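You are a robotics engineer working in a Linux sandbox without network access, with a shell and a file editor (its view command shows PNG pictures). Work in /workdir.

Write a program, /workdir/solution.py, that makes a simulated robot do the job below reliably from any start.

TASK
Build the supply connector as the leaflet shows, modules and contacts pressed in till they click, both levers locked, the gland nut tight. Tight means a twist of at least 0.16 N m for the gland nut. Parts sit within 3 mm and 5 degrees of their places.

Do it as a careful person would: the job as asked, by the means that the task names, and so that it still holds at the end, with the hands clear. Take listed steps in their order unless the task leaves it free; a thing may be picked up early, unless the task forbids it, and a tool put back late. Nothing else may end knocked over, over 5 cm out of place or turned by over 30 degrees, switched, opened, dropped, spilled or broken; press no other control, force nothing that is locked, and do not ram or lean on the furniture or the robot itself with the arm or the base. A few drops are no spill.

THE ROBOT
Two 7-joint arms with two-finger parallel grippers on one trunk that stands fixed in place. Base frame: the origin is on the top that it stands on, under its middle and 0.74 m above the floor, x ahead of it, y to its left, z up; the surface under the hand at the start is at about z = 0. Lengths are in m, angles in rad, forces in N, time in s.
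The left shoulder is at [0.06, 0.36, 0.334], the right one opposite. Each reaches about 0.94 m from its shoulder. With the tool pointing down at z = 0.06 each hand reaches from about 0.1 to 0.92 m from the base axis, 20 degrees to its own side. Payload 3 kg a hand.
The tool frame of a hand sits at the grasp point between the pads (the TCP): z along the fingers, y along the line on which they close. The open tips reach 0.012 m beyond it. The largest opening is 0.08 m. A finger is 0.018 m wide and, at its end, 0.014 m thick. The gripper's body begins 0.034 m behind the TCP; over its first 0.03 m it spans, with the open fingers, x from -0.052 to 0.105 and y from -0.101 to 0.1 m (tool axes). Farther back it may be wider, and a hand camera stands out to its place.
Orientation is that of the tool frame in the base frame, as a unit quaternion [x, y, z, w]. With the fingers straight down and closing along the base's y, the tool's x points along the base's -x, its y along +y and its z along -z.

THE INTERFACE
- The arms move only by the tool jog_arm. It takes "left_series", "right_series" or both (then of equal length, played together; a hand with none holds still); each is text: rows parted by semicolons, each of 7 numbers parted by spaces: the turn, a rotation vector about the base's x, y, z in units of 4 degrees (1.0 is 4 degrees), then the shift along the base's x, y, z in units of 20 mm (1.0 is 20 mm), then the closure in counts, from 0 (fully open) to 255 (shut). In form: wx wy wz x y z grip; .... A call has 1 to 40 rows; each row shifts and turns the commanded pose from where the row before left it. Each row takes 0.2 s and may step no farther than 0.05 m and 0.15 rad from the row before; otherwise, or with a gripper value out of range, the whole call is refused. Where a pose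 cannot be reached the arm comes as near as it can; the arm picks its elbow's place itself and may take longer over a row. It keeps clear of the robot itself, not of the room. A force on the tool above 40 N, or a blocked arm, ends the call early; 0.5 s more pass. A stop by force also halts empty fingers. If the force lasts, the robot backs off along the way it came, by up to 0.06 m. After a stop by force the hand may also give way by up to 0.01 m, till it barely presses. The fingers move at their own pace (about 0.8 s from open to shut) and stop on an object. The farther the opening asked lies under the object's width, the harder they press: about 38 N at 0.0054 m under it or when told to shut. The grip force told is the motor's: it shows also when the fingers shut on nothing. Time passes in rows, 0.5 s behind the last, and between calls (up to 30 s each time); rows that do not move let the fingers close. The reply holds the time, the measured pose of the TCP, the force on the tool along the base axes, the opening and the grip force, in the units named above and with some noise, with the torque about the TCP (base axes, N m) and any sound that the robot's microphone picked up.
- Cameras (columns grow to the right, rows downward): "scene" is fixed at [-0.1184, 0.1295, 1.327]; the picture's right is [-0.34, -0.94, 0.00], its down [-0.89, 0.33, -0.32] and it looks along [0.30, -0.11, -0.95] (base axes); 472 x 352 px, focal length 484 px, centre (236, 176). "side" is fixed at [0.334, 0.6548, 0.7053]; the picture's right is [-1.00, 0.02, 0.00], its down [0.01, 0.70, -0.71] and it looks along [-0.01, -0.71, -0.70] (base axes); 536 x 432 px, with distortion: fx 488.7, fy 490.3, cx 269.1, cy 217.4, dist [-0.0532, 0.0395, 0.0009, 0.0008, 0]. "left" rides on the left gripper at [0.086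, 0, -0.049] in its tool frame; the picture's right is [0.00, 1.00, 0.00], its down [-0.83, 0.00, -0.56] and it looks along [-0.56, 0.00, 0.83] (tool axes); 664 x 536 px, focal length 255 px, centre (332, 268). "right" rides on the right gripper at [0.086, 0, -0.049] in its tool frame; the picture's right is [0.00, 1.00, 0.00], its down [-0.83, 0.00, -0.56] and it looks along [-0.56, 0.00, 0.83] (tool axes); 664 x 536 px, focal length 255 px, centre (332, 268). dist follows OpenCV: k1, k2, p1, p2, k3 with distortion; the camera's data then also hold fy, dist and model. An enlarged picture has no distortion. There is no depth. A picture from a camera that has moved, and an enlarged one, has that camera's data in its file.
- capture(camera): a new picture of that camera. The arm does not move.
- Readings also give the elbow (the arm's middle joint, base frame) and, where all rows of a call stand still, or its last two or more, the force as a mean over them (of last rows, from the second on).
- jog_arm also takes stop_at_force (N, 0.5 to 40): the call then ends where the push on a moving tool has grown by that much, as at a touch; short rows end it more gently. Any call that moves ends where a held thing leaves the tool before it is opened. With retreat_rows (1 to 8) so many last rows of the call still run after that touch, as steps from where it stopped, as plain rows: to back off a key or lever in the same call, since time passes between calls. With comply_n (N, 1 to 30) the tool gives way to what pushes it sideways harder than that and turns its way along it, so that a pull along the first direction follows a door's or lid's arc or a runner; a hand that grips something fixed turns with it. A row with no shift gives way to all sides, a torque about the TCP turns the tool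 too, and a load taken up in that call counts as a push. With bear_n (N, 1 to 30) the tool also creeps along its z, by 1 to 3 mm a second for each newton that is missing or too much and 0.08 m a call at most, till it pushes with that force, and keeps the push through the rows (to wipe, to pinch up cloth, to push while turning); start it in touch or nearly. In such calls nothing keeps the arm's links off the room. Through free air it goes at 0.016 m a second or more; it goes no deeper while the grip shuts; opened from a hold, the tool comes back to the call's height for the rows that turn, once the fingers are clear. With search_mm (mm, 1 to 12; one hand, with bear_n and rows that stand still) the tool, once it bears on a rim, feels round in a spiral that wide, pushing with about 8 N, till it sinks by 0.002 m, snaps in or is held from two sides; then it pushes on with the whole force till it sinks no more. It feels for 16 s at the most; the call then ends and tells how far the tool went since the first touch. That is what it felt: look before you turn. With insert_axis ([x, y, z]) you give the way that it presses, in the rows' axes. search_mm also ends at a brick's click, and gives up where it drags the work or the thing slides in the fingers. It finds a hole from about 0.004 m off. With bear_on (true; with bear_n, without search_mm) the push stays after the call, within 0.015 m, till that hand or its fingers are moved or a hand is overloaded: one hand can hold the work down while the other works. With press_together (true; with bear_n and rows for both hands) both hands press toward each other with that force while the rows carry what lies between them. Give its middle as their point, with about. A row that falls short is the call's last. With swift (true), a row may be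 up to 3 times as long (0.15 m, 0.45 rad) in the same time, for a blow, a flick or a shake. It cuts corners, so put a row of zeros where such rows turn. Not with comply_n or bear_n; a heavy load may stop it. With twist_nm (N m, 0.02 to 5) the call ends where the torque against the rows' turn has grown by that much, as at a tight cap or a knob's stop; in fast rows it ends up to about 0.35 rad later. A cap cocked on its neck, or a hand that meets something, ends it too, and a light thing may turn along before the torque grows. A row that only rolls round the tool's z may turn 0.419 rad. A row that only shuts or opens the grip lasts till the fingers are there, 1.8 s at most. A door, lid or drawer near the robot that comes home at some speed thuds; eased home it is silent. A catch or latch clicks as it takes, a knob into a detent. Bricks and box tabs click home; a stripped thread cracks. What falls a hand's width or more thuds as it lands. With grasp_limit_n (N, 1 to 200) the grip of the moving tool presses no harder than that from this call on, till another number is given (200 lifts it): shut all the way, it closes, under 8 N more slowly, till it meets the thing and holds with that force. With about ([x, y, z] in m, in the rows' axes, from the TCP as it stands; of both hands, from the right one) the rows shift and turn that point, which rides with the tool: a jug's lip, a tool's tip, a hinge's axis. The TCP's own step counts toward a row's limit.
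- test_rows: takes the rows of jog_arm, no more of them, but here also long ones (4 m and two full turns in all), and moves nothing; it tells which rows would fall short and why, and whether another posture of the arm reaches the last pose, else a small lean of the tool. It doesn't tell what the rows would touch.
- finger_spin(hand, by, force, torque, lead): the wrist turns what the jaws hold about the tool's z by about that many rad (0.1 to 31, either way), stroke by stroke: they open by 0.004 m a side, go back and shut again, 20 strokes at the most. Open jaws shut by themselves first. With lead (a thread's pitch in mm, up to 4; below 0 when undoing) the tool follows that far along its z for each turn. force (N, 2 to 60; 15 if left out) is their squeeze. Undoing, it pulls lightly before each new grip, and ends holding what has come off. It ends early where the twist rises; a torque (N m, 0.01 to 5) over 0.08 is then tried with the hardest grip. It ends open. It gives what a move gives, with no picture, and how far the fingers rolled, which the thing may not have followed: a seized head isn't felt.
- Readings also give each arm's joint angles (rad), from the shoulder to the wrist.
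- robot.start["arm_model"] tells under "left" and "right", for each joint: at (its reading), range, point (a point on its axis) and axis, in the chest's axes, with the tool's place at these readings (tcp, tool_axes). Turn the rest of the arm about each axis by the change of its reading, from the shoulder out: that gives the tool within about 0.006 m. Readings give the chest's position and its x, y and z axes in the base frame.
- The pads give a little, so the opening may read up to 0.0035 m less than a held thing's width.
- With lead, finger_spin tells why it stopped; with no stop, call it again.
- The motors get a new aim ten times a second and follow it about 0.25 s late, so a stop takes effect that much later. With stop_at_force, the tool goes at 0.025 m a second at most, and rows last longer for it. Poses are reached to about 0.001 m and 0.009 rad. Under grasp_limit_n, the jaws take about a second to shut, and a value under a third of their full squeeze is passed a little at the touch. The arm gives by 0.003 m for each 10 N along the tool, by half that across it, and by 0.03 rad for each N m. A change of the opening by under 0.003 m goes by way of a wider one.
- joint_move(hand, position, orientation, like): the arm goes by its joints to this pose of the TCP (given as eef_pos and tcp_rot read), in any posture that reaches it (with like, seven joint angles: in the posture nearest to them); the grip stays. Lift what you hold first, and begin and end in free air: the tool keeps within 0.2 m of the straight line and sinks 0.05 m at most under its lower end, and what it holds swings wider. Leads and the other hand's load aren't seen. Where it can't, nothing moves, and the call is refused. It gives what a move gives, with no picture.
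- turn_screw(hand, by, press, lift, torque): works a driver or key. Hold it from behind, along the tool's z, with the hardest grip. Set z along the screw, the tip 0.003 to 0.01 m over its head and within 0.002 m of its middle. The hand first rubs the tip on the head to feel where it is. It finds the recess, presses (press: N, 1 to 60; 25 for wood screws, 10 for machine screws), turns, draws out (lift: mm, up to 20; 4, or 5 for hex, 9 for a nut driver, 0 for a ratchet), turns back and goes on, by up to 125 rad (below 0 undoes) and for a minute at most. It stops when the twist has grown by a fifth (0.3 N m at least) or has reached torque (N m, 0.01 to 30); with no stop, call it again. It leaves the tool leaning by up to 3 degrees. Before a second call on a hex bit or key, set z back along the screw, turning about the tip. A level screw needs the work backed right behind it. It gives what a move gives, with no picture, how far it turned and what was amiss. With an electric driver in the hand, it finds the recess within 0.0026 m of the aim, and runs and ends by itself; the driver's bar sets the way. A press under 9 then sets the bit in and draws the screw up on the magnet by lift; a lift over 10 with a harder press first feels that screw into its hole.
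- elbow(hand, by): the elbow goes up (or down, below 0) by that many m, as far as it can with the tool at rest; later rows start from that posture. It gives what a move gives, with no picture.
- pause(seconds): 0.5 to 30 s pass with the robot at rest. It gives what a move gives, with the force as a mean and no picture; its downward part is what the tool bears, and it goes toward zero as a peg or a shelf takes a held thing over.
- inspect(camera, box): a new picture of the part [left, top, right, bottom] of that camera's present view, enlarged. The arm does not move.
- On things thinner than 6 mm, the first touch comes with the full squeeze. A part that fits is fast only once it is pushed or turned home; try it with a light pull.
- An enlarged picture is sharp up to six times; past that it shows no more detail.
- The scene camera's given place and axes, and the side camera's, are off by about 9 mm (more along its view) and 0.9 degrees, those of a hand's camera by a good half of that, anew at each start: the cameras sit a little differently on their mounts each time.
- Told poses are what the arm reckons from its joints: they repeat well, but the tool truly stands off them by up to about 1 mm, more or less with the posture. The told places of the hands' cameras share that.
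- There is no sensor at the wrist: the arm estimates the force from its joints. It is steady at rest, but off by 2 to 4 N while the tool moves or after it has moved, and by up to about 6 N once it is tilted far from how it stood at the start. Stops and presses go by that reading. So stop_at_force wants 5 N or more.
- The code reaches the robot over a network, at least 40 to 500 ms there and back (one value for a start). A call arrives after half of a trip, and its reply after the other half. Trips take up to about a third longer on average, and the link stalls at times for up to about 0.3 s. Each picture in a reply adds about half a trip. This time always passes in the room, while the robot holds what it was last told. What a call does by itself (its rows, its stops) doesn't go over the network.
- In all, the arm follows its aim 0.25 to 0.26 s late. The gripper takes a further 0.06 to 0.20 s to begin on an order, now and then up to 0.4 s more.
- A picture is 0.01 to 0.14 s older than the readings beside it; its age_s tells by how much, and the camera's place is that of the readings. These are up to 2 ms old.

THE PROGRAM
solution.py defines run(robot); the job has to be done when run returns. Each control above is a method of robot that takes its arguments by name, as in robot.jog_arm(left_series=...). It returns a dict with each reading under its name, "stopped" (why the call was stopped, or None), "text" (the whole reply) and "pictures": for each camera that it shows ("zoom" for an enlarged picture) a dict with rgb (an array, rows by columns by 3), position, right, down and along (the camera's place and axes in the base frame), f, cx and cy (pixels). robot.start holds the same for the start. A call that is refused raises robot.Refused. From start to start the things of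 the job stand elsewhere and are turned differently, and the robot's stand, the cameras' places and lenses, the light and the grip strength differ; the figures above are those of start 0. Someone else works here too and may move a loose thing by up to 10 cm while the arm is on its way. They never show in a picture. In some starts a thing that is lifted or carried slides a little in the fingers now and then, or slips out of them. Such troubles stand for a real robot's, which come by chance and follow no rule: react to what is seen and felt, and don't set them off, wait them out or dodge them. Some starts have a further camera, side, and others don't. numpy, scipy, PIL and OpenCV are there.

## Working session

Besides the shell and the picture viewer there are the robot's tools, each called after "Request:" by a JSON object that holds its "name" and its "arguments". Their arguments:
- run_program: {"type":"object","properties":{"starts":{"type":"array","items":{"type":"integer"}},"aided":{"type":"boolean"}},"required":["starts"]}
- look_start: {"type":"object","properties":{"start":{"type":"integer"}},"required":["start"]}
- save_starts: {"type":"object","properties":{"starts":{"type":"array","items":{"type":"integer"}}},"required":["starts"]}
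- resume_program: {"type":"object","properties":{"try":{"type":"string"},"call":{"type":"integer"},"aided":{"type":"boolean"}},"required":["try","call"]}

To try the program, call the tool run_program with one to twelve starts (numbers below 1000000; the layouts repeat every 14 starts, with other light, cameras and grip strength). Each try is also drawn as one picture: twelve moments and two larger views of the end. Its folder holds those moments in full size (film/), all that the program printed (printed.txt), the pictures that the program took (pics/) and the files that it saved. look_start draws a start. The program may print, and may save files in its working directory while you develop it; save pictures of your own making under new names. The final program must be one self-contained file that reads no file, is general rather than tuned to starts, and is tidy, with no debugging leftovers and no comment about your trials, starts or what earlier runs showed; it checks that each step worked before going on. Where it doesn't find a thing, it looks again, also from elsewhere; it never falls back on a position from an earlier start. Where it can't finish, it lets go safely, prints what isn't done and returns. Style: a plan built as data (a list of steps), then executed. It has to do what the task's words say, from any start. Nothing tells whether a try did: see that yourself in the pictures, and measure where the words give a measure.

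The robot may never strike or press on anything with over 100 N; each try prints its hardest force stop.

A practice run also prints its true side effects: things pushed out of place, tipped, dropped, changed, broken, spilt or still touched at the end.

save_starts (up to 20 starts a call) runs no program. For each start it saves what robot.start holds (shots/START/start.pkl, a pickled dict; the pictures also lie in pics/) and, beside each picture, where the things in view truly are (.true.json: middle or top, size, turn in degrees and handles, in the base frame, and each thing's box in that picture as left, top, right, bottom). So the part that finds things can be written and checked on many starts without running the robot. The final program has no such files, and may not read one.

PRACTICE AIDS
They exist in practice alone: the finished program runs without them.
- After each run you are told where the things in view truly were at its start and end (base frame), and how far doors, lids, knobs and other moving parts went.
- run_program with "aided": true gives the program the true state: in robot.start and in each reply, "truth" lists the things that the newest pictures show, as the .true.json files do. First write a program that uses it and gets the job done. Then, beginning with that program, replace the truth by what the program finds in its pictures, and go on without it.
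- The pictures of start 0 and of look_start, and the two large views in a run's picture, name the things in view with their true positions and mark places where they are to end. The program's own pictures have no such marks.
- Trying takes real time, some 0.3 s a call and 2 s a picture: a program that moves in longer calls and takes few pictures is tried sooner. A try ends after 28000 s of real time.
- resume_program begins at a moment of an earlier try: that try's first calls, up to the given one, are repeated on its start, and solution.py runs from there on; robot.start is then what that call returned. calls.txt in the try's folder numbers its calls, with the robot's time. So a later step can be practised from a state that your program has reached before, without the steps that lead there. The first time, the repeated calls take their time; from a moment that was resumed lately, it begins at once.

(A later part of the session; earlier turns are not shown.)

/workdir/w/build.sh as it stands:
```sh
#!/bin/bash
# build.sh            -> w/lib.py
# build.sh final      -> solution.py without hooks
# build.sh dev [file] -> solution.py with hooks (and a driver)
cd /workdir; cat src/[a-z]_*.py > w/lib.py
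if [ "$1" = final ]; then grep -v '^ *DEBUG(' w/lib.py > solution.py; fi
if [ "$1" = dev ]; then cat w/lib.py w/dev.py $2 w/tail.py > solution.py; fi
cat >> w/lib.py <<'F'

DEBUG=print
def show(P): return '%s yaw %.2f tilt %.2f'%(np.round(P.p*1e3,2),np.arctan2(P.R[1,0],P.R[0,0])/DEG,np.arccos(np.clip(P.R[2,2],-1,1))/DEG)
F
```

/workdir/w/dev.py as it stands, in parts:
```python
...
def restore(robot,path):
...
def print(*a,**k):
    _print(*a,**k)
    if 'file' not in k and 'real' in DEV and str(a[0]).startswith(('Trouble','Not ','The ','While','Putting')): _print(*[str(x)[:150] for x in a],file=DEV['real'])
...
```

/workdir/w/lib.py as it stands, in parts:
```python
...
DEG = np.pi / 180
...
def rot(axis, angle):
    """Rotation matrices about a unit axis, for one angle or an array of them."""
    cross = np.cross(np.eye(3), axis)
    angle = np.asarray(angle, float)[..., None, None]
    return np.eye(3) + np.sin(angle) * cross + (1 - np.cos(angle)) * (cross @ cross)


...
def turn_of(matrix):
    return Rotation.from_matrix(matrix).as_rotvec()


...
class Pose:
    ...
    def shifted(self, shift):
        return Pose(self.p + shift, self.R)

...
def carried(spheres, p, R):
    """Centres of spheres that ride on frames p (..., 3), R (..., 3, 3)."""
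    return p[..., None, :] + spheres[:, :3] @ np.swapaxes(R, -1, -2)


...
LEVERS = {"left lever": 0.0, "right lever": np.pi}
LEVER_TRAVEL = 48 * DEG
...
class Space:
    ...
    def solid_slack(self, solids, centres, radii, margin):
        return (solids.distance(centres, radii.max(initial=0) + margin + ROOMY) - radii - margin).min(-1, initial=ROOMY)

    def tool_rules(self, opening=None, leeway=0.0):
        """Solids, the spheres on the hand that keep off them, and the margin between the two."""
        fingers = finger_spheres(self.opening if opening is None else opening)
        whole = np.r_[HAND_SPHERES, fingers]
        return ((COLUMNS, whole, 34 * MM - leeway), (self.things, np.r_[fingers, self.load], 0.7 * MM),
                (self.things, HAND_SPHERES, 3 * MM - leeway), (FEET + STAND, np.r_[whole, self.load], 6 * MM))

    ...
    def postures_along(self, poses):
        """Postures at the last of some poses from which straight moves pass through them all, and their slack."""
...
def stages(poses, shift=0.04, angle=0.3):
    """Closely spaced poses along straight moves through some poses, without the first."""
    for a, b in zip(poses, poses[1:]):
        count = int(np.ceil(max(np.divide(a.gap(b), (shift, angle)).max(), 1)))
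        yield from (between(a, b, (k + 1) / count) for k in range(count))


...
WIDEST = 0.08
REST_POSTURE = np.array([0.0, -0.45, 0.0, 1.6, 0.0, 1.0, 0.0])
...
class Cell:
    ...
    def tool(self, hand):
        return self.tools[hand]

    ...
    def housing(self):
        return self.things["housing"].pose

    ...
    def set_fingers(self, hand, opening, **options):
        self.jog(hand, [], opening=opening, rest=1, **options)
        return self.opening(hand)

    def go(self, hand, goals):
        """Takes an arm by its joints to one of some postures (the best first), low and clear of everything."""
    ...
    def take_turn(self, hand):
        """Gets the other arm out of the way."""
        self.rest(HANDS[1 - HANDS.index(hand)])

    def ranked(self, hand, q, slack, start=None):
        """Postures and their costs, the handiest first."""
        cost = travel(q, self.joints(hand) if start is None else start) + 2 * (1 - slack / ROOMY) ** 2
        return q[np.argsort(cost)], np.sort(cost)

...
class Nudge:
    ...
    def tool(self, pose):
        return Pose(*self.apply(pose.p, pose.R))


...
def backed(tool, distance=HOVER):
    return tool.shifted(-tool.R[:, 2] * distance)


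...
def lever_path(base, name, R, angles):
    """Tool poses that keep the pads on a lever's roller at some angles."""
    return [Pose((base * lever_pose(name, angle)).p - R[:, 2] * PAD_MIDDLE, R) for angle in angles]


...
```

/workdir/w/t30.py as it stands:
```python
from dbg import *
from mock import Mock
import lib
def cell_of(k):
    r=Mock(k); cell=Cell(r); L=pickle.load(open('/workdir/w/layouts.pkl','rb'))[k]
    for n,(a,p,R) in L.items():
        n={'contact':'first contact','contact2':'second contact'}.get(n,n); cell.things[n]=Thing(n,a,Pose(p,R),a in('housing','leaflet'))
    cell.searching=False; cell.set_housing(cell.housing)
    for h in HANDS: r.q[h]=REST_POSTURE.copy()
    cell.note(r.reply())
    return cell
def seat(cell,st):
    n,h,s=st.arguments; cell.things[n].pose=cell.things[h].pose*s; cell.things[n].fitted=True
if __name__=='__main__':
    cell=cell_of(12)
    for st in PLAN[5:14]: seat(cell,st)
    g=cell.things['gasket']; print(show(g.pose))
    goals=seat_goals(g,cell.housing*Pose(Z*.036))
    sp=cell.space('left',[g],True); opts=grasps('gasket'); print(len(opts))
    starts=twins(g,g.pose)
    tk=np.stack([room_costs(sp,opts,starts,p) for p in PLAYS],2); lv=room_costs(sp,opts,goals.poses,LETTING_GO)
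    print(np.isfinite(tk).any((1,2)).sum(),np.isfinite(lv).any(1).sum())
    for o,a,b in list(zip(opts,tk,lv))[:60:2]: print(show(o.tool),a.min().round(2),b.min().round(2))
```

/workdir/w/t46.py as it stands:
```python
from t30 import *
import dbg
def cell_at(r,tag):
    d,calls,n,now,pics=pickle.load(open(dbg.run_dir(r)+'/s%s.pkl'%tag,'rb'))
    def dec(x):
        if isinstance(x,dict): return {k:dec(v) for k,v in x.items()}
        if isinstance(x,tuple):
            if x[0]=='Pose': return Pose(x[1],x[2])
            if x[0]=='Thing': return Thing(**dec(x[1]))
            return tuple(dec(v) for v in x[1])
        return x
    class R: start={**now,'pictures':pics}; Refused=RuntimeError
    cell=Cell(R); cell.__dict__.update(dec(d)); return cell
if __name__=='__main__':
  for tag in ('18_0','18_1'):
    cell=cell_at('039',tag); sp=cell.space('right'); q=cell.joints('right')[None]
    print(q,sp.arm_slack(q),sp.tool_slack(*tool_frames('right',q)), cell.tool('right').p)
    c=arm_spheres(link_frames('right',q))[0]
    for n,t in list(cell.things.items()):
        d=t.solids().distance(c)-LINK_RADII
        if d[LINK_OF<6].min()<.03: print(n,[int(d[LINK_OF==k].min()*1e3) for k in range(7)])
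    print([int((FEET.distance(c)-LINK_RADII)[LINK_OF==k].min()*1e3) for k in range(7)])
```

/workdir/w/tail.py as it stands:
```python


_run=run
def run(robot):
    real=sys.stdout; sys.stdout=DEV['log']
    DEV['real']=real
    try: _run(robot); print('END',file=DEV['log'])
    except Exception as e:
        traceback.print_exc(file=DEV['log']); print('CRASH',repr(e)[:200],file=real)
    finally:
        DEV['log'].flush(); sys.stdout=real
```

```bash
cd /workdir/w; cat > r.py <<'E'
def run(robot):
    cell=restore(robot,'/workdir/runs/041_start71/s17_0.pkl')
    lever=cell.things['right lever']; hand='right'
    outward=cell.housing.R @ rot(Z, LEVERS[lever.name]) @ Y
    for lean, side in ((35,-1),(25,1),(45,-1)):
        lean*=DEG
        along, closing = -Z * np.cos(lean) - outward * np.sin(lean), side * np.cross(outward, Z)
        R = np.c_[np.cross(closing, along), closing, along]
        path = lever_path(cell.housing, lever.name, R, np.linspace(LEVER_TRAVEL, 0, 5))
        far=backed(path[-1]).shifted(X*0.03)
        path = [backed(path[0], 0.04), *path, backed(path[-1]), far]
        space = cell.space(hand, [lever], other_at_rest=True)
        q, cost = cell.ranked(hand, *space.postures_along(path), REST_POSTURE)
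        print('lean',lean/DEG,side,len(q))
        if not len(q): continue
        cell.take_turn(hand); cell.set_fingers(hand,WIDEST); cell.go(hand,q)
        way=[cell.tool(hand),*stages([cell.tool(hand),*path[::-1][1:]],0.01,0.1)]
        rows = [" ".join(f"{number:.5f}" for number in (*turn_of(b.R @ a.R.T) / (4 * DEG), *(b.p - a.p) / 0.02)) + " 0" for a, b in zip(way, way[1:])]
        r=robot.test_rows(right_series=';'.join(rows)); print(len(rows),r['text'])
        way=[cell.tool(hand),*stages([cell.tool(hand),cell.tool(hand).shifted(-X*0.09)],0.003,0.1)]
        rows = [" ".join(f"{number:.5f}" for number in (*turn_of(b.R @ a.R.T) / (4 * DEG), *(b.p - a.p) / 0.02)) + " 0" for a, b in zip(way, way[1:])]
        r=robot.test_rows(right_series=';'.join(rows)); print('towards',len(rows),r['text'])
E
./build.sh dev w/r.py; grep -n "joint_move\|jog_arm" ../runs/041_start71/calls.log | tail -8 | cut -c1-250
```

```text
774:425 t=676.8 jog_arm left {'left_series': 1} p [255.3 -81.7  69.7] F [1.6, 0.2, 3.3] open 79.9 g 0.1  head pan, tilt: [-0.367, 1.143]
775:426 t=678.7 jog_arm left {'left_series': 6} p [255.  -64.4 106.6] F [2.0, -1.3, 0.4] open 79.9 g 0.2  head pan, tilt: [-0.367, 1.143]
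780:427 t=680.4 jog_arm left {'left_series': 5} p [255.7 -64.5 156.3] F [1.5, 0.5, 0.8] open 79.9 g 0.0  head pan, tilt: [-0.367, 1.143]
785:428 t=681.9 jog_arm left {'left_series': 4} p [255.6 -64.2 190.5] F [1.3, -0.1, 2.2] open 79.9 g 0.1  head pan, tilt: [-0.367, 1.143]
803:429 t=683.5 joint_move left {} p [459.5 -13.8 228.7] F [2.0, 0.1, 1.5] open 79.9 g 0.1 q [-0.485, 0.113, 1.21, 2.436, -0.36, 0.333, -0.134] drift 0.03 head pan, tilt: [-0.367, 1.143]
804:430 t=685.1 joint_move left {} p [606.9  83.3 383.8] F [-0.1, -1.3, 2.1] open 79.9 g 0.1 q [-0.344, -0.066, 0.824, 2.155, -0.258, 0.56, -0.079] drift 0.01 head pan, tilt: [-0.367, 1.143]
805:431 t=686.7 joint_move left {} p [637.1 207.1 620. ] F [1.4, -0.2, 3.5] open 79.9 g 0.1 q [-0.161, -0.26, 0.401, 1.878, -0.129, 0.78, -0.04] drift 0.01 head pan, tilt: [-0.367, 1.143]
806:432 t=688.9 joint_move left {} p [536.2 358.7 846.2] F [0.9, -0.6, 2.8] open 79.9 g 0.0 q [-0.005, -0.447, 0.007, 1.599, 0.0, 1.0, 0.002] drift 0.01 head pan, tilt: [-0.367, 1.143]
```

Request:
{"name": "resume_program", "arguments": {"try": "041_start71", "call": 426}}

```text
start 71: the program ran to its end; ended at 711 s after 24 calls; force stops 0; side effects: none; picture: runs/042_start71/film.png
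truly, at the start (base frame, m): module frame middle [0.379, -0.127, 0.009], turned -77.0 degrees; red gasket middle [0.218, -0.478, 0.013], turned -78.0 degrees; connector hood middle [0.386, -0.585, 0.04], turned 124.0 degrees; blue gland plug middle [0.214, -0.61, 0.012], turned 105.0 degrees; beige signal module middle [0.385, 0.045, 0.018], turned 37.0 degrees; blue air module middle [0.391, 0.192, 0.018], turned -156.0 degrees; black power module middle [0.051, 0.169, 0.018], turned 45.0 degrees; green data module middle [0.114, -0.032, 0.018], turned 116.0 degrees; orange motor module middle [0.46, -0.124, 0.018], turned 27.0 degrees; white coax module middle [0.444, 0.019, 0.018], turned -96.0 degrees; power contact middle [0.157, -0.156, 0.017], turned -80.0 degrees; power contact middle [0.183, -0.356, 0.017], turned 63.0 degrees; gland nut middle [0.222, -0.71, 0.013], turned 2.0 degrees; connector leaflet middle [0.607, -0.157, 0.133], turned -89.0 degrees; gasket rest middle [0.218, -0.478, 0.005], turned -78.0 degrees; right locking lever middle [0.255, -0.283, 0.027], turned to 48.0 degrees (shut 0.0, open 48.0)
truly, at the end (base frame, m): module frame middle [0.256, -0.177, 0.049], turned -90.0 degrees; red gasket middle [0.255, -0.18, 0.039], turned -90.0 degrees; connector hood middle [0.256, -0.179, 0.082], turned 90.0 degrees; beige signal module middle [0.256, -0.129, 0.061], turned 90.0 degrees; blue air module middle [0.256, -0.15, 0.061], turned 90.0 degrees; black power module middle [0.256, -0.17, 0.061], turned 90.0 degrees; green data module middle [0.256, -0.191, 0.061], turned -90.0 degrees; orange motor module middle [0.256, -0.211, 0.061], turned -90.0 degrees; white coax module middle [0.256, -0.232, 0.061], turned 90.0 degrees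; power contact middle [0.249, -0.17, 0.08], turned -61.0 degrees; power contact middle [0.264, -0.171, 0.08], turned 1.0 degrees; right locking lever middle [0.255, -0.283, 0.027], turned to 48.0 degrees (shut 0.0, open 48.0); contact rack middle [0.37, -0.265, 0.009], turned -90.0 degrees; gasket rest middle [0.219, -0.478, 0.005], turned -78.0 degrees; left locking lever middle [0.255, -0.094, 0.058], turned to 0.2 degrees (shut 0.0, open 48.0); connector leaflet middle [0.607, -0.157, 0.133], turned -89.0 degrees
truly, parts that move: right locking lever turns from 0 (shut) to 48 (open) degrees: 48 at the start, 48 to 48 on the way, 48 at the end; left locking lever turns from 0 (shut) to 48 (open) degrees: 48 at the start, -0 to 48 on the way, 0.2 at the end
```

```bash
cd /workdir/w; grep -v "joint_move" ../runs/042_start71/calls.log | cut -c1-900
```

```text
lean 35.0 -1 11
431 t=686.1 jog_arm right {'right_series': 1} p [ 534.7 -359.5  847. ] F [0.2, 0.2, -0.5] open 79.9 g 0.0  head pan, tilt: [-0.367, 1.143]
22 right hand would fall short: row 4 (row 4: the arm would meet the robot's body; short by 0.008 m and 0.0 rad; no clear posture reaches the last pose from here; it does with the tool turned by [0.0, 0.209, 0.157] rad about the base axes)
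towards 30 every row is in reach
lean 25.0 1 4
436 t=694.6 jog_arm right {'right_series': 1} p [ 285.3 -331.    74.2] F [-0.7, -0.5, 0.2] open 79.9 g 0.2  head pan, tilt: [-0.367, 1.143]
22 right hand would fall short: row 4, 5, 6, 7, 8, 9, 10 (row 4: the arm would meet the robot's body; short by 0.008 m and 0.0 rad; no clear posture reaches the last pose from here; it does with the tool turned by [-0.262, 0.0, 0.0] rad about the base axes)
towards 30 every row is in reach
lean 45.0 -1 3
441 t=703.8 jog_arm right {'right_series': 1} p [ 285.1 -322.5   79.3] F [0.4, -1.6, 0.4] open 79.9 g 0.1  head pan, tilt: [-0.367, 1.143]
22 right hand would fall short: row 4, 5, 6, 7, 8, 9, 10, 11, 12, 13, 14, 15, 16, 17, 18, 22 (row 4: the arm would meet the robot's body; short by 0.007 m and 0.0 rad; no clear posture reaches the last pose from here; it does with the tool turned by [0.0, 0.192, 0.192] rad about the base axes)
towards 30 every row is in reach
END
```

```bash
cd /workdir/w; cat > t60.py <<'E'
from t46 import *
cell=cell_at('041_start71','17_0')
lever=cell.things['right lever']
outward=cell.housing.R @ rot(Z, LEVERS[lever.name]) @ Y
hand='right'
space = cell.space(hand, [lever], other_at_rest=True)
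for lean, side, roll in product(np.radians([25, 35, 45]), (1, -1),(6,9,12)):
    along, closing = -Z * np.cos(lean) - outward * np.sin(lean), side * np.cross(outward, Z)
    R = np.c_[np.cross(closing, along), closing, along]
    R=rot(np.cross(along,-X),roll*DEG)@R
    path = lever_path(cell.housing, lever.name, R, np.linspace(LEVER_TRAVEL, 0, 5))
    path = [backed(path[0], 0.04), *path, backed(path[-1])]
    P=np.array([tool.p for tool in path])
    sl=[space.solid_slack(s,carried(sp,P,np.broadcast_to(R,(len(P),3,3))),sp[:,3],m) for s,sp,m in space.tool_rules(WIDEST)]
    print(round(lean/DEG),side,roll,'col',np.round(sl[0]*1e3),'things',np.round(sl[2]*1e3),np.round(sl[1].min()*1e3),len(space.postures_along(path)[0]))
E
python t60.py; sed -n 1,75p ../src/a_head.py | grep -n "def rot" -A12
```

```text
25 1 6 col [ 2.  3.  0. -1. -2. -3. -0.] things [30. 13.  7.  4.  4.  6. 30.] -0.0 9
25 1 9 col [7. 7. 4. 2. 0. 0. 5.] things [30. 12.  6.  3.  4.  6. 30.] -3.0 5
25 1 12 col [12.  9.  6.  4.  3.  3. 12.] things [30. 11.  5.  2.  4.  6. 30.] -5.0 2
25 -1 6 col [ 2.  3.  0. -1. -2. -3. -0.] things [30. 14. 21. 18.  7. -5. 30.] -0.0 13
25 -1 9 col [7. 7. 4. 2. 0. 0. 5.] things [30. 13. 20. 17.  6. -6. 30.] -3.0 13
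25 -1 12 col [12.  9.  6.  4.  3.  3. 12.] things [30. 12. 20. 17.  5. -7. 30.] -5.0 2
35 1 6 col [-1. -1. -3. -4. -4. -5. -1.] things [30. 17. 15. 15. 11.  0. 30.] -0.0 12
35 1 9 col [ 4.  3.  1. -1. -1. -2.  5.] things [30. 17. 15. 14. 12.  2. 30.] -2.0 2
35 1 12 col [ 9.  6.  4.  2.  2.  1. 12.] things [30. 16. 14. 13. 14.  4. 30.] -5.0 0
35 -1 6 col [-1. -1. -3. -4. -4. -5. -1.] things [30. 21. 29. 26. 15.  3. 30.] -0.0 14
35 -1 9 col [ 4.  3.  1. -1. -1. -2.  5.] things [30. 20. 28. 26. 14.  2. 30.] -2.0 2
35 -1 12 col [ 9.  6.  4.  2.  2.  1. 12.] things [30. 19. 27. 25. 14.  2. 30.] -5.0 0
45 1 6 col [-2. -3. -4. -5. -5. -5. -0.] things [ 30.  24.  17.   6.  -4. -14.  24.] 0.0 0
45 1 9 col [ 3.  1. -1. -2. -2. -3.  6.] things [ 30.  23.  18.   7.  -3. -15.  24.] -2.0 0
45 1 12 col [ 9.  4.  2.  1.  1.  1. 13.] things [ 30.  22.  18.   8.  -3. -15.  23.] -4.0 2
45 -1 6 col [-2. -3. -4. -5. -5. -5. -0.] things [30. 27. 30. 30. 24. 14. 30.] 0.0 0
45 -1 9 col [ 3.  1. -1. -2. -2. -3.  6.] things [30. 26. 30. 30. 23. 13. 30.] -2.0 0
45 -1 12 col [ 9.  4.  2.  1.  1.  1. 13.] things [30. 25. 30. 30. 22. 13. 30.] -4.0 2
35:def rot(axis, angle):
36-    """Rotation matrices about a unit axis, for one angle or an array of them."""
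37-    cross = np.cross(np.eye(3), axis)
38-    angle = np.asarray(angle, float)[..., None, None]
39-    return np.eye(3) + np.sin(angle) * cross + (1 - np.cos(angle)) * (cross @ cross)
40-
41-
42-def turn(vector):
43-    return Rotation.from_rotvec(vector).as_matrix()
44-
45-
46-def turn_of(matrix):
47-    return Rotation.from_matrix(matrix).as_rotvec()
```

```bash
cd /workdir/w; sed -n '/STATE 14_0/,/STATE 14_1/p' ../runs/041_start82/calls.log | grep -v "joint_move\|  view" | sed 's/head pan.*//' | cut -c1-190
```

```text
STATE 14_0 call 334
===== the gasket on the housing 0 step 14 cpu 99
pick gasket None
pick gasket ('left', '[-12.25 -79.5   13.18] yaw -0.00 tilt 140.00', 15, np.float64(14.6), Nudge(skew=0.0, offset=0.0, leeway=0.0))
335 t=545.0 jog_arm left {'left_series': 1, 'grasp_limit_n': 200} p [248.  -70.  146.2] F [0.2, 0.7, 0.3] open 14.9 g 0.0  
337 t=547.5 inspect left {'box': [0, 128, 362, 420]} p [ 248.2 -266.    65. ] F [1.2, 1.2, 1.2] open 14.9 g 0.0  
loose gasket [ 197.24 -343.35   10.06] yaw 177.36 tilt 0.00 moved [-0.1 -0.   0.1] 0.75 362
338 t=549.6 jog_arm left {'left_series': 5} p [ 238.2 -265.9   53. ] F [0.6, 1.2, 0.7] open 14.9 g 0.0  
339 t=552.3 jog_arm left {'left_series': 10, 'stop_at_force': 8} p [ 214.3 -265.5   25.6] F [1.9, -1.0, 4.2] open 15.1 g 0.1  
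340 t=553.4 jog_arm left {'left_series': 1, 'grasp_limit_n': 200} p [ 213.8 -265.4   25.5] F [1.5, -0.9, 4.7] open 4.1 g 30.8  
gripped 4.1 [ 0.664  -0.9012  2.2631]
341 t=555.0 jog_arm left {'left_series': 5} p [ 212.6 -264.7   78. ] F [0.4, 0.6, -0.1] open 4.0 g 31.7  
342 t=555.0 inspect left {'box': [0, 206, 374, 508]} p [ 212.6 -264.7   78. ] F [0.4, 0.6, -0.1] open 4.0 g 31.7  
held gasket moved [-0.6 -0.9  3. ] [0.3 1.6 0.7] 0.63 313
346 t=563.1 inspect left {'box': [0, 201, 365, 496]} p [531.6 321.6  74.6] F [2.5, -1.1, 0.2] open 4.0 g 31.1  
held gasket moved [-0.1  0.   0.3] [-0.3  1.5 -0.1] 0.67 369
347 t=565.5 jog_arm left {'left_series': 3} p [530.8 322.7  40. ] F [0.7, 0.8, 1.3] open 4.0 g 30.5  
348 t=568.1 jog_arm left {'left_series': 9, 'stop_at_force': 6} p [530.8 322.5  18.9] F [0.6, 0.7, 0.6] open 4.0 g 31.2  
349 t=569.4 jog_arm left {'left_series': 1, 'grasp_limit_n': 200} p [530.8 322.4  18.9] F [0.2, -0.5, 0.1] open 9.9 g 0.0  
350 t=571.1 jog_arm left {'left_series': 5} p [530.6 322.3  74.2] F [0.1, 0.1, -1.4] open 9.9 g 0.1  
pick gasket ('left', '[  0. -20.  14.] yaw 90.00 tilt 180.00', 73, np.float64(5.2), Nudge(skew=0.0, offset=0.0, leeway=0.0))
351 t=572.9 jog_arm left {'left_series': 1, 'grasp_limit_n': 200} p [530.6 322.4  74. ] F [-0.4, 0.0, -1.2] open 73.3 g 0.1  
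353 t=575.8 inspect left {'box': [107, 0, 573, 377]} p [490.  277.3  68.7] F [1.3, -0.3, 0.7] open 73.3 g 0.0  
loose gasket [480.27 259.78   0.33] yaw 149.74 tilt 0.00 moved [ 0.3 -0.3  0.3] 0.78 263
354 t=577.9 jog_arm left {'left_series': 5} p [490.4 277.1  52.7] F [0.6, -0.2, 1.7] open 73.3 g 0.2  
355 t=580.6 jog_arm left {'left_series': 10, 'stop_at_force': 8} p [490.6 277.4  14.9] F [0.4, 0.0, 1.3] open 73.3 g 0.0  
356 t=584.9 jog_arm left {'left_series': 1, 'grasp_limit_n': 2} p [490.6 277.4  14.6] F [0.6, 0.4, 1.4] open 40.9 g 2.0  
gripped 40.9 [0.2556 0.3483 0.2732]
357 t=586.6 jog_arm left {'left_series': 5} p [490.3 277.6  69.4] F [-0.1, -0.3, 0.7] open 40.9 g 2.1  
358 t=586.6 inspect left {'box': [48, 0, 643, 480]} p [490.3 277.6  69.4] F [-0.1, -0.3, 0.7] open 40.9 g 2.1  
held gasket moved [-1.3 -0.2  1. ] [-0.1 -0.1 -0.1] 0.57 237
361 t=591.4 inspect left {'box': [38, 0, 631, 479]} p [255.5 -99.6 131.1] F [1.4, -0.1, -0.5] open 40.9 g 1.9  
held gasket moved [-4.2  0.1  0.4] [ 0.1  0.4 -0. ] 0.57 228
362 t=591.4 inspect left {'box': [121, 0, 547, 344]} p [255.8 -99.7 130.6] F [1.4, -0.1, -0.5] open 40.9 g 1.9  
host housing [256.16 -79.67  -0.01] yaw 0.11 tilt 0.00 moved [ 0.8  0.3 -0. ] 0.69 329
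363 t=594.7 jog_arm left {'left_series': 6} p [256.5 -94.3 104.6] F [0.8, 0.2, -0.3] open 56.5 g 4.8  
364 t=594.7 inspect left {'box': [37, 0, 632, 480]} p [256.5 -94.3 104.6] F [0.8, 0.2, -0.3] open 56.5 g 4.8  
held gasket moved [-3.7 -0.  -1.6] [ 0.2 -0.2  0. ] 0.43 278
365 t=594.7 inspect left {'box': [102, 0, 562, 372]} p [256.8 -94.5 104.1] F [0.8, 0.2, -0.3] open 56.5 g 4.8  
host housing [255.91 -79.63  -0.15] yaw 0.10 tilt 0.00 moved [ 0.6  0.3 -0.2] 0.75 299
366 t=597.8 jog_arm left {'left_series': 4} p [256.3 -90.9  95.1] F [0.5, -0.4, 1.4] open 56.9 g 3.7  
367 t=597.8 inspect left {'box': [31, 0, 635, 487]} p [256.3 -90.9  95.1] F [0.5, -0.4, 1.4] open 56.9 g 3.7  
held gasket moved [ 0.4  0.  -0.1] [ 0.2 -0.1  0. ] 0.46 276
368 t=597.8 inspect left {'box': [89, 0, 567, 386]} p [256.7 -91.2  94.7] F [0.5, -0.4, 1.4] open 56.9 g 3.7  
host housing [256.14 -79.72  -0.07] yaw 0.10 tilt 0.00 moved [ 0.8  0.2 -0.1] 0.72 282
369 t=600.1 jog_arm left {'left_series': 4} p [256.3 -90.9  95. ] F [0.4, -0.5, 0.9] open 56.9 g 3.5  
370 t=600.1 inspect left {'box': [31, 0, 635, 488]} p [256.3 -90.9  95. ] F [0.4, -0.5, 0.9] open 56.9 g 3.5  
held gasket moved [0. 0. 0.] [0.2 0.  0. ] 0.46 276
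371 t=600.1 inspect left {'box': [89, 0, 567, 386]} p [256.7 -91.2  94.6] F [0.4, -0.5, 0.9] open 56.9 g 3.5  
host housing [256.16 -79.73  -0.07] yaw 0.10 tilt 0.00 moved [ 0.8  0.2 -0.1] 0.72 282
372 t=602.6 jog_arm left {'left_series': 5} p [255.9 -91.1  75.1] F [0.3, 1.5, 1.6] open 56.9 g 4.2  
373 t=602.6 inspect left {'box': [30, 0, 635, 488]} p [255.9 -91.1  75.1] F [0.3, 1.5, 1.6] open 56.9 g 4.2  
held gasket moved [ 2.5  0.2 -0.1] [ 0.9 -0.2  0. ] 0.49 213
374 t=602.6 inspect left {'box': [58, 0, 595, 434]} p [256.1 -91.5  74.7] F [0.3, 1.5, 1.6] open 56.9 g 4.2  
host housing [255.9  -79.86   0.18] yaw 0.14 tilt 0.00 moved [0.6 0.1 0.2] 0.63 213
375 t=605.5 jog_arm left {'left_series': 4} p [256.  -93.6  66.8] F [0.1, 0.9, 1.3] open 56.9 g 3.5  
376 t=607.0 jog_arm left {'left_series': 4} p [256.  -93.6  66.8] F [0.1, 0.6, 1.3] open 56.9 g 3.5  
377 t=608.5 jog_arm left {'left_series': 4} p [255.3 -94.1  67.1] F [0.3, 0.6, 1.2] open 56.9 g 3.4  
378 t=608.5 inspect left {'box': [28, 0, 633, 488]} p [255.3 -94.1  67.1] F [0.3, 0.6, 1.2] open 56.9 g 3.4  
held gasket moved [ 2.9 -0.   0.4] [-0.   0.4 -0. ] 0.53 153
379 t=608.5 inspect left {'box': [10, 0, 633, 503]} p [255.5 -94.3  66.7] F [0.3, 0.6, 1.2] open 56.9 g 3.4  
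host housing [255.9  -79.72  -0.13] yaw 0.02 tilt 0.00 moved [ 0.6  0.2 -0.1] 0.66 205
380 t=610.7 jog_arm left {'left_series': 4} p [255.1 -96.2  67.1] F [0.2, 0.7, 1.9] open 56.9 g 3.8  
381 t=612.2 jog_arm left {'left_series': 4} p [256.1 -97.1  66.9] F [-0.2, 0.1, 0.2] open 56.9 g 4.4  
382 t=613.7 jog_arm left {'left_series': 4} p [256.1 -96.1  67.9] F [-1.7, -0.5, -0.1] open 56.9 g 3.9  
383 t=613.7 inspect left {'box': [31, 0, 629, 483]} p [256.1 -96.1  67.9] F [-1.7, -0.5, -0.1] open 56.9 g 3.9  
held gasket moved [-3.2  0.4 -0.1] [ 1.5 -0.1 -0.1] 0.55 190
384 t=613.7 inspect left {'box': [3, 0, 632, 507]} p [256.2 -96.3  67.8] F [-1.7, -0.5, -0.1] open 56.9 g 3.9  
host housing [255.64 -79.68   0.36] yaw -0.04 tilt 0.00 moved [0.3 0.3 0.4] 0.61 148
385 t=616.0 jog_arm left {'left_series': 4} p [254.7 -93.5  68.3] F [-0.2, 0.3, 0.7] open 56.9 g 3.8  
386 t=618.7 jog_arm left {'left_series': 10, 'stop_at_force': 10} p [255.2 -93.9  53.5] F [0.1, 0.3, 4.3] open 57.2 g 3.3  
in [ 0.8 -0.5  2.8] [0.1 0.3 4.3] lift 0.0
387 t=620.1 jog_arm left {'left_series': 1, 'grasp_limit_n': 200} p [255.1 -93.8  53.1] F [-0.2, 0.0, 1.0] open 61.2 g 0.0  
388 t=621.8 jog_arm left {'left_series': 5} p [254.5 -93.4 107.6] F [-0.5, 1.1, 0.8] open 61.2 g 0.1  
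389 t=622.9 jog_arm left {'left_series': 1, 'grasp_limit_n': 200} p [254.5 -93.5 107.5] F [-0.5, 1.2, 0.9] open 49.1 g 0.1  
394 t=632.3 inspect left {'box': [114, 0, 558, 359]} p [255.6 -34.8 110.7] F [-0.5, 0.9, 1.0] open 49.1 g 0.0  
host housing [256.5  -79.63  -0.01] yaw 0.16 tilt 0.00 moved [ 1.1  0.3 -0. ] 0.66 276
395 t=634.6 jog_arm left {'left_series': 6} p [256.5 -34.2  72.2] F [0.7, 0.3, 1.3] open 49.1 g 0.1  
396 t=637.5 jog_arm left {'left_series': 15, 'stop_at_force': 8} p [256.5 -35.1  58.8] F [0.3, 0.7, 1.9] open 49.1 g 0.1  stopped in row 11 (left hand): the force on the tool changed by as m
push 8 [ 0.1 -0.5  4.3] [0.3 0.7 1.9] 0
pressed 4.3 [0.3 0.7 1.9] 0
397 t=639.1 jog_arm left {'left_series': 5} p [256.7 -34.6 113.5] F [0.3, 1.2, -0.1] open 49.1 g 0.1  
398 t=640.1 jog_arm left {'left_series': 1, 'grasp_limit_n': 200} p [256.6 -34.7 113.4] F [0.0, 1.2, 0.0] open 49.1 g 0.0  
402 t=647.5 inspect left {'box': [111, 0, 558, 361]} p [ 255.6 -125.2  110.9] F [-0.4, 0.1, 0.4] open 49.1 g 0.0  
host housing [256.01 -79.56   0.03] yaw 0.20 tilt 0.00 moved [0.7 0.4 0. ] 0.71 226
403 t=649.8 jog_arm left {'left_series': 6} p [ 256.2 -124.1   73.1] F [0.4, -0.3, 1.9] open 49.1 g 0.1  
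404 t=651.8 jog_arm left {'left_series': 15, 'stop_at_force': 8} p [ 256.4 -124.5   66.6] F [-0.1, 0.3, 2.7] open 49.1 g 0.1  stopped in row 6 (left hand): the force on the tool changed by a
push 8 [ 0.2  0.1 12.1] [-0.1  0.3  2.7] 0
pressed 12.1 [-0.1  0.3  2.7] 0
405 t=653.5 jog_arm left {'left_series': 5} p [ 256.4 -124.3  121.3] F [-1.1, 0.7, 0.3] open 49.1 g 0.0  
410 t=662.2 inspect right {'box': [161, 23, 510, 305]} p [209.7  -1.9 285.8] F [0.9, -2.1, 0.5] open 34.4 g 0.0  
412 t=665.2 inspect right {'box': [156, 22, 498, 299]} p [287.9 -18.9 292.9] F [-0.1, -2.3, 0.4] open 34.4 g 0.1  
414 t=667.6 inspect right {'box': [186, 65, 470, 293]} p [ 358.8 -183.4  256.4] F [-2.1, 1.3, 2.1] open 34.4 g 0.0  
    examined 3 level [254.97 -82.89  43.01] yaw -0.49 tilt 0.00 0.53 askew [254.93 -81.36  42.26] yaw -0.57 tilt 4.62 0.65 376

Trouble with the gasket on the housing: the gasket does not go home
STATE 14_1 call 414
```

```bash
cd /workdir/w; cat dbg.py; cat t52.py; grep -A1 "^3\(58\|61\|64\|67\|73\|78\|83\) t=" ../runs/041_start82/calls.log | grep view
```

```text
import cv2, numpy as np, json, glob, pickle
from lib import *
def overlay(view, items, others=None, gamma=0.7, zoom=1):
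    g=(255*(view.rgb[...,::-1]/255.)**gamma).astype(np.uint8)
    g=cv2.resize(g,None,fx=zoom,fy=zoom,interpolation=cv2.INTER_CUBIC) if zoom!=1 else g.copy()
    for shape,pose in items:
        m=Marks(view,shape,pose,others or Solids(),0)
        sup=Match([m],[np.eye(6)]).support(np.zeros(6)) if len(m.weight) else []
        for p,a,s in zip(m.pixels,m.across,sup):
            t=a[::-1]*[1,-1]*2; p=(p+.5)*zoom-.5
            cv2.line(g,tuple(np.round((p-t)*16).astype(int)),tuple(np.round((p+t)*16).astype(int)),(0,int(255*min(1,s*1.5)),int(255*min(1,2*(1-s)))),1,cv2.LINE_AA,4)
    return g
def grid(ims,cols=3,scale=1.0,out='/workdir/w/v.png'):
    ims=[cv2.resize(i,None,fx=scale,fy=scale,interpolation=cv2.INTER_AREA) if scale!=1 else i for i in ims]
    h=max(i.shape[0] for i in ims); w=max(i.shape[1] for i in ims)
    ims=[cv2.copyMakeBorder(i,0,h-i.shape[0],0,w-i.shape[1],0) for i in ims]
    while len(ims)%cols: ims.append(ims[0]*0)
    cv2.imwrite(out,np.vstack([np.hstack(ims[i:i+cols]) for i in range(0,len(ims),cols)]))
def label(im,t,at=(4,14)):
    cv2.putText(im,t,at,0,.5,(0,0,0),3); cv2.putText(im,t,at,0,.5,(0,255,255),1); return im
def old(n):
    import meas
    c=meas.L(n); R=c['R']
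    return View(dict(position=c['t'],right=R[:,0],down=R[:,1],along=R[:,2],f=c['f'],cx=c['cx'],cy=c['cy'],rgb=c['rgb']))
def show(P): return '%s yaw %.2f tilt %.2f'%(np.round(P.p*1e3,2),np.arctan2(P.R[1,0],P.R[0,0])/DEG,np.arccos(np.clip(P.R[2,2],-1,1))/DEG)
def run_dir(r): return sorted(glob.glob(f'/workdir/runs/{r}*'))[-1] if not str(r).startswith('/') else r
def load(r,n,mount=None):
    d=pickle.load(open(f'{run_dir(r)}/v{n:03d}.pkl','rb'))
    v=View({**d['pic'],'rgb':cv2.imdecode(d['png'],1)},mount[d['hand']] if mount else Pose(*d['mount']),Solids((Pose(p,R),h,r_) for p,R,h,r_ in d['blinds']))
    v.d=d; v.hand=d['hand']; v.id=n; v.tool=Pose(*d['tool']); v.things={k:Thing(k,a,Pose(p,R),f) for k,(a,p,R,f) in d['things'].items()}
    return v
def count(r): return len(glob.glob(run_dir(r)+'/v*.pkl'))
np.set_printoptions(precision=4,suppress=True,linewidth=200)
def mounts(r): return {h:Pose(*m) for h,m in pickle.load(open('/workdir/w/mounts.pkl','rb'))[run_dir(r)].items()}
def rect(v,P,ur,vr,s=0.2,step=10,gamma=.7):
    "plane z=0 of pose P; u along P.x, v along P.y; mm"
    u,w=np.meshgrid(np.arange(*ur,s),np.arange(*vr,s)); px=v.project(P(np.stack([u,w,0*u],-1)*MM)).astype(np.float32)
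    g=cv2.remap(np.ascontiguousarray(v.rgb[...,::-1]),px,None,cv2.INTER_CUBIC); g=(255*(g/255.)**gamma).astype(np.uint8); o=g.copy()
    for a in range(-1000,1000,step):
        x=int(round((a-ur[0])/s)); y=int(round((a-vr[0])/s)); cv2.line(o,(x,0),(x,len(g)),(0,255,255)); cv2.line(o,(0,y),(g.shape[1],y),(0,255,255))
    g=cv2.addWeighted(g,.8,o,.2,0)
    for a in range(-1000,1000,step):
        x=int(round((a-ur[0])/s)); y=int(round((a-vr[0])/s)); cv2.putText(g,str(a),(x+1,10),0,.33,(0,255,255)); cv2.putText(g,str(a),(0,y-1),0,.33,(0,255,255))
    return g
from dbg import *
import sys,time
def fitted(view,shape,tool,held,others,shift,angle):
    start=(tool*held).turned(tool.R[:,1]*angle,tool(Z*PAD_MIDDLE)).shifted(shift)
    slides=freedom(tool.R.T*np.array([[5],[1],[5]])*MM,[tool.R[:,1]*7*DEG])
    fit=fit_shape([view],shape,start,slides,others,guesses=2)
    return fit_shape([view],shape,fit.pose,any_way(.7*MM,.7*DEG),others,guesses=0)
def d(fit,tool,held,shape):
    now=tool.inv()*fit.pose
    return '%s %5.1f %.2f %3d e%4.0f'%(((now(shape.middle)-held(shape.middle))*1e3).round(1),turn_of(now.R@held.R.T)[1]/DEG,fit.share,fit.amount,fit.evidence())
for r in ('040_start68','040_start57','040_start65','040_start56','040_start63','036_start54'):
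    for n in range(40,count(r)+1):
        try: dd=pickle.load(open(f'{run_dir(r)}/v{n:03d}.pkl','rb'))
        except Exception: continue
        if 'look_in_hand' not in dd['caller'] or dd['load'][0]=='gasket': continue
        v=load(r,n); name,p,R=v.d['load']; th=v.things[name]; held=Pose(p,R)
        others=sum((t.solids() for k,t in v.things.items() if k!=name),Solids())
        f=fitted(v,th.shape,v.tool,held,others,0*Z,0)
        if f.share<.53:
            s=max((fitted(v,th.shape,v.tool,held,others,-Z*dr*MM,a*DEG) for dr in (0,9) for a in (-26,-13,0,13,26)),key=Fit.evidence)
            print(r[-2:],n,name[:6],'z%3d'%(v.tool.p[2]*1e3),d(f,v.tool,held,th.shape),'|',d(s,v.tool,held,th.shape),flush=True)
     view 116
     view 117
     view 119
     view 121
     view 125
     view 127
     view 129
```

```bash
cd /workdir; cat src/d_sight.py; grep -n "gasket" -A8 src/c_parts.py | sed -n 1,60p; sed -n 1,45p src/c_parts.py
```

```text
# ------------------------------------------------------------------- sight

class View:
    """A picture with the pose of its camera (axes: right, down, along) and what hides parts of it."""

    def __init__(self, picture, mount=None, blinds=None):
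        axes = np.array([picture[key] for key in ("right", "down", "along")], float).T
        self.told = Pose(picture["position"], Rotation.from_matrix(axes).as_matrix())
        self.pose = self.told * (mount or Pose())
        self.rgb = np.ascontiguousarray(picture["rgb"])
        self.f, self.centre = picture["f"], np.array([picture["cx"], picture["cy"]]) - 0.5
        self.size = np.array(self.rgb.shape[1::-1])
        self.blinds = blinds or Solids()
        self.levels = {}

    def project(self, points):
        local = (np.asarray(points) - self.pose.p) @ self.pose.R
        return local[..., :2] / np.maximum(local[..., 2:], 1e-3) * self.f + self.centre

    def rays(self, pixels):
        flat = (np.asarray(pixels, float) - self.centre) / self.f
        return np.concatenate([flat, np.ones_like(flat[..., :1])], -1) @ self.pose.R.T

    def holds(self, points, border=2):
        pixels = self.project(points)
        return ((pixels >= border) & (pixels < self.size - 1 - border)).all(-1)

    def pixel_size(self, point):
        return max((point - self.pose.p) @ self.pose.R[:, 2], 0.02) / self.f

    def sample(self, pixels, level=0):
        """Colours at an array of pixels, from the picture shrunk to a half so many times."""
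        if level not in self.levels:
            image = cv2.GaussianBlur(self.rgb, (0, 0), 0.6)
            for _ in range(level):
                image = cv2.pyrDown(image)
            self.levels[level] = image.astype(np.float32)
        if not pixels.size:
            return np.zeros(pixels.shape[:-1] + (3,))
        grid = (pixels.reshape(len(pixels), -1, 2) / 2 ** level).astype(np.float32)
        colours = cv2.remap(self.levels[level], grid, None, cv2.INTER_LINEAR, borderMode=cv2.BORDER_REPLICATE)
        return colours.reshape(pixels.shape[:-1] + (3,))


class Marks:
    """Short pieces of a shape's edges in one view, each with the picture's edges beside it.

    Offsets across a piece count in steps of `step` pixels. `slope` tells how far
    each piece moves when the shape shifts (three numbers) and turns about its middle (three more).
    """
    STEPS = 12
    FINEST = 0.18 * MM

    def __init__(self, view, shape, pose, others, reach):
        middle = pose(shape.middle)
        pixel = view.pixel_size(middle)
        least = max(1.0, self.FINEST / pixel)
        self.step = max(least, reach / pixel / (self.STEPS - 2))
        self.coarseness = self.step / least
        lines = pose(shape.lines(pose.inv()(view.pose.p)))
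        lengths = np.linalg.norm(np.diff(view.project(lines), axis=1)[:, 0], axis=1) * (
            ((lines - view.pose.p) @ view.pose.R[:, 2]).min(1) > 0.01)
        piece = np.clip(shape.radius / pixel / 8, 4 * self.step, 12 * self.step)
        counts = np.minimum(np.ceil(lengths / piece), 60).astype(int)
        self.line = np.repeat(np.arange(len(lines)), counts)
        share = (np.arange(counts.sum()) - (np.cumsum(counts) - counts)[self.line] + 0.5) / counts[self.line]
        span = (lines[:, 1] - lines[:, 0])[self.line]
        points = lines[self.line, 0] + span * share[:, None]
        screens = shape.solids.placed(pose) + (others + view.blinds).near_line(view.pose.p, middle, shape.radius)
        seen = view.holds(points, 3 * self.step)
        self.total = max(len(points), 1)
        seen[seen] = ~screens.hide(points[seen] + unit(view.pose.p - points[seen]) * 1.5 * MM, view.pose.p)
        self.line, self.points, span = self.line[seen], points[seen], (span / counts[self.line, None])[seen]
        self.pixels = view.project(self.points)
        along = view.project(self.points + span / 2) - view.project(self.points - span / 2)
        self.weight = np.minimum(np.linalg.norm(along, axis=1) / piece, 1)
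        self.across = unit(along)[:, ::-1] * [1, -1]
        local = (self.points - view.pose.p) @ view.pose.R
        outward = np.c_[self.across, -(self.across * local[:, :2]).sum(1) / local[:, 2]]
        push = outward * view.f / self.step / local[:, 2:] @ view.pose.R.T
        self.slope = np.c_[push, np.cross(self.points - middle, push)]
        self.strength, self.offset = self.edges_beside(view, along)

    def edges_beside(self, view, along):
        """Strength (0 to 1) and exact offset of the edge at each step across each piece."""
        offsets = np.arange(-self.STEPS - 2, self.STEPS + 3)
        grid = (self.pixels[:, None, None] + np.linspace(-0.4, 0.4, 7)[:, None, None] * along[:, None, None]
                + offsets[:, None] * self.step * self.across[:, None, None])
        colours = view.sample(grid, int(np.log2(self.step) + 0.3))
        change = (colours[:, :, 2:] - colours[:, :, :-2]) / (colours[:, :, 1:-1].mean((1, 3), keepdims=True) + 40)
        contrast = np.linalg.norm(change.mean(1), axis=2)
        doubt = np.linalg.norm(change.std(1), axis=2)[:, 1:-1] + 0.02
        before, peak, after = contrast[:, :-2], contrast[:, 1:-1], contrast[:, 2:]
        strength = (peak > before) * (peak >= after) * peak ** 2 / (peak ** 2 + (1.5 * doubt) ** 2)
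        shift = 0.5 * (after - before) / np.maximum(2 * peak - before - after, 1e-6)
        return strength, offsets[2:-2] + np.clip(shift, -0.5, 0.5)


class Match:
    """The marks of several views as functions of a few common unknowns, each of the order of one."""

    def __init__(self, marks, freedoms):
        self.slope = np.concatenate([m.slope @ freedom for m, freedom in zip(marks, freedoms)])
        self.strength, self.offset, self.weight = (
            np.concatenate([getattr(m, key) for m in marks]) for key in ("strength", "offset", "weight"))

    def nearness(self, moved, blur):
        return self.strength * np.exp(-0.5 * ((self.offset - moved[:, None]) / blur) ** 2)

    def support(self, values, blur=0.8):
        """For each mark, how well an edge of the picture lies on it (0 to 1)."""
        return self.nearness(self.slope @ values, blur).max(1)

    def search(self, count):
        """Some of many values spread over the whole range that suit the pictures best."""
        steps = np.arange(-Marks.STEPS - 1, Marks.STEPS + 1.1, 0.5)
        table = np.stack([self.nearness(np.full(len(self.weight), s), 1.0).max(1) for s in steps], 1)
        table = (table * self.weight[:, None]).astype(np.float32)
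        values = np.random.default_rng(0).uniform(-1, 1, (1000 * self.slope.shape[1], self.slope.shape[1]))
        values[0] = 0
        columns = np.clip(values @ self.slope.T * 2 + len(steps) / 2, 0, len(steps) - 1).astype(int)
        scores = table[np.arange(len(table)), columns].sum(1)
        return values[np.argsort(-scores)[:count]]

    def refine(self, values, blurs=(1.5, 1.2, 1.0, 0.8, 0.7, 0.7)):
        for blur in blurs:
            near = self.nearness(self.slope @ values, blur) ** 2
            aim = (near * self.offset).sum(1) / (near.sum(1) + 1e-12)
            weight = self.weight * near.sum(1) / (near.sum(1) + 0.05) / blur ** 2
            normal = self.slope.T @ (self.slope * weight[:, None]) + np.eye(len(values))
            values = np.linalg.solve(normal, self.slope.T @ (weight * aim))
        return values

    def best(self, count):
        """The best values that differ from each other, at most so many."""
        found = sorted(map(self.refine, self.search(4 * count)), key=lambda values: -self.support(values) @ self.weight)
        kept = []
        for values in found:
            if all(np.abs(self.slope @ (values - other)).mean() > 0.5 for other in kept):
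                kept.append(values)
        return kept[:count]


def freedom(shifts=(), turns=()):
    """The ways in which a part may be off: shifts and turns as vectors, each as long as its range."""
    return np.array([[*shift, 0, 0, 0] for shift in shifts] + [[0, 0, 0, *axis] for axis in turns]).T


def on_the_level(reach, yaw):
    return freedom([X * reach, Y * reach], [Z * yaw])


def moved(pose, shape, twist):
    return pose.turned(twist[3:], pose(shape.middle)).shifted(twist[:3])


@dataclass
class Fit:
    pose: Pose
    share: float        # of the edges that should show, how much does
    amount: float       # how many pieces of edge should show

    def evidence(self):
        """How many more pieces of edge show than would by chance."""
        return (self.share - 0.3) * self.amount


def fit_shape(views, shape, pose, ways, others=Solids(), finest=0.0, guesses=1):
    """Moves a shape in the given ways until its edges lie on those of the pictures, from coarse to fine."""
    reach = 1.2 * np.linalg.norm(np.r_[ways[:3], ways[3:] * shape.radius], axis=0).max()
    marks = [Marks(view, shape, pose, others, reach) for view in views]
    if sum(m.weight.sum() for m in marks) < 2:
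        return Fit(pose, 0.0, 0.0)
    match = Match(marks, [ways] * len(marks))
    coarseness = max(m.coarseness for m in marks)
    if guesses:
        fits = [fit_shape(views, shape, moved(pose, shape, ways @ values), ways / 3, others, finest, int(coarseness > 3))
                for values in match.best(guesses)]
        return max(fits, key=lambda fit: fit.share)
    values = match.refine(np.zeros(ways.shape[1]))
    pose = moved(pose, shape, ways @ values)
    if coarseness > 1 and reach > finest:
        return fit_shape(views, shape, pose, ways / 3, others, finest, 0)
    return Fit(pose, match.support(values) @ match.weight / match.weight.sum(), match.weight.sum())


def any_way(reach, angle):
    return freedom(np.eye(3) * reach, np.eye(3) * angle)


def fit_mount(views, poses, points):
    """How a camera sits on its hand and where a level thing stands, from where it seems to be in some views."""
    seen = [view.project(pose(points)) for view, pose in zip(views, poses)]
    spread = np.r_[4 * MM, 4 * MM, 8 * MM, [0.5 * DEG] * 3, 0.02, 0.02, 0.15 * MM, 0.1]

    def unpacked(values):
        shift, angles, place, yaw = np.split(values * spread, (3, 6, 9))
        heading = np.arctan2(*poses[0].R[1::-1, 0])
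        return Pose(shift, turn(angles)), Pose(poses[0].p * [1, 1, 0] + place, rot(Z, heading + yaw[0]))

    def errors(values):
        mount, pose = unpacked(values)
        for view in views:
            view.pose = view.told * mount
        return np.concatenate([values] + [(view.project(pose(points)) - pixels).ravel()
                                          * view.pixel_size(pose.p) / (0.3 * MM) for view, pixels in zip(views, seen)])

    values = least_squares(errors, np.zeros(len(spread))).x
    return *unpacked(values), np.abs(errors(values)[len(spread):]).max() * 0.3 * MM
172:    "gasket": Shape(walls((28.6, 82.1), (23.4, 76.9), (0, 6)),
173-                    np.r_[cuboid(28.6, 82.1, (0, 6)), outline(23.4, 76.9, 4.6), outline(23.4, 76.9, 1.4)]),
174-    "hood": hood_shape(),
175-    "plug": Shape(post(9.4, (0, 23.5)), np.r_[polygon(9.4, 1.2), polygon(9.4, 22.6), polygon(8, 24)],
176-                  ((9.4, 2, 22),), 0),
177-    "nut": nut_shape(),
178-    "rack": rack_shape(),
179-    "rest": Shape(block(40, (47, 57), (0, 10)) + block(40, (-57, -47), (0, 10)) + block(6, 47, (0, 4)),
180-                  np.r_[cuboid(40, (47, 57), (0, 9.5)), cuboid(40, (-57, -47), (0, 9.5)), outline(6, 47, 4)[1::2]]),


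# ------------------------------------------------------------------- parts
# Every part has its origin in the middle of its foot and the housing's axes
# when it is fitted: x across the housing, y along it towards the red key.

def outline(x, y, z):
    """The four level edges of a rectangle, in mm."""
    (x0, x1), (y0, y1) = (e if np.ndim(e) else (-e, e) for e in (x, y))
    corners = np.array([[x0, y0, z], [x1, y0, z], [x1, y1, z], [x0, y1, z]])
    return np.stack([corners, np.roll(corners, -1, 0)], 1) * MM


def uprights(lower, upper):
    return np.stack([lower[:, 0], upper[:, 0]], 1)


def cuboid(x, y, z):
    lower, upper = outline(x, y, z[0]), outline(x, y, z[1])
    return np.r_[lower, upper, uprights(lower, upper)]


def polygon(radius, z, sides=24, at=(0, 0), phase=0.0):
    angles = phase + np.arange(sides) * 2 * np.pi / sides
    corners = np.c_[at[0] + radius * np.cos(angles), at[1] + radius * np.sin(angles), np.full(sides, z)]
    return np.stack([corners, np.roll(corners, -1, 0)], 1) * MM


def walls(outer, inner, z):
    """Four boxes that enclose an opening; outer and inner are half sizes in mm."""
    boxes = Solids()
    for sign in (-1, 1):
        boxes += block(sorted((sign * inner[0], sign * outer[0])), outer[1], z)
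        boxes += block(outer[0], sorted((sign * inner[1], sign * outer[1])), z)
    return boxes


@dataclass
class Shape:
    solids: Solids
    edges: np.ndarray
    barrels: tuple = ()     # (radius, z0, z1) in mm of round walls, whose outline depends on the view
    symmetry: int = 2       # how many turns about z leave it the same; 0 for round

    def __post_init__(self):
```

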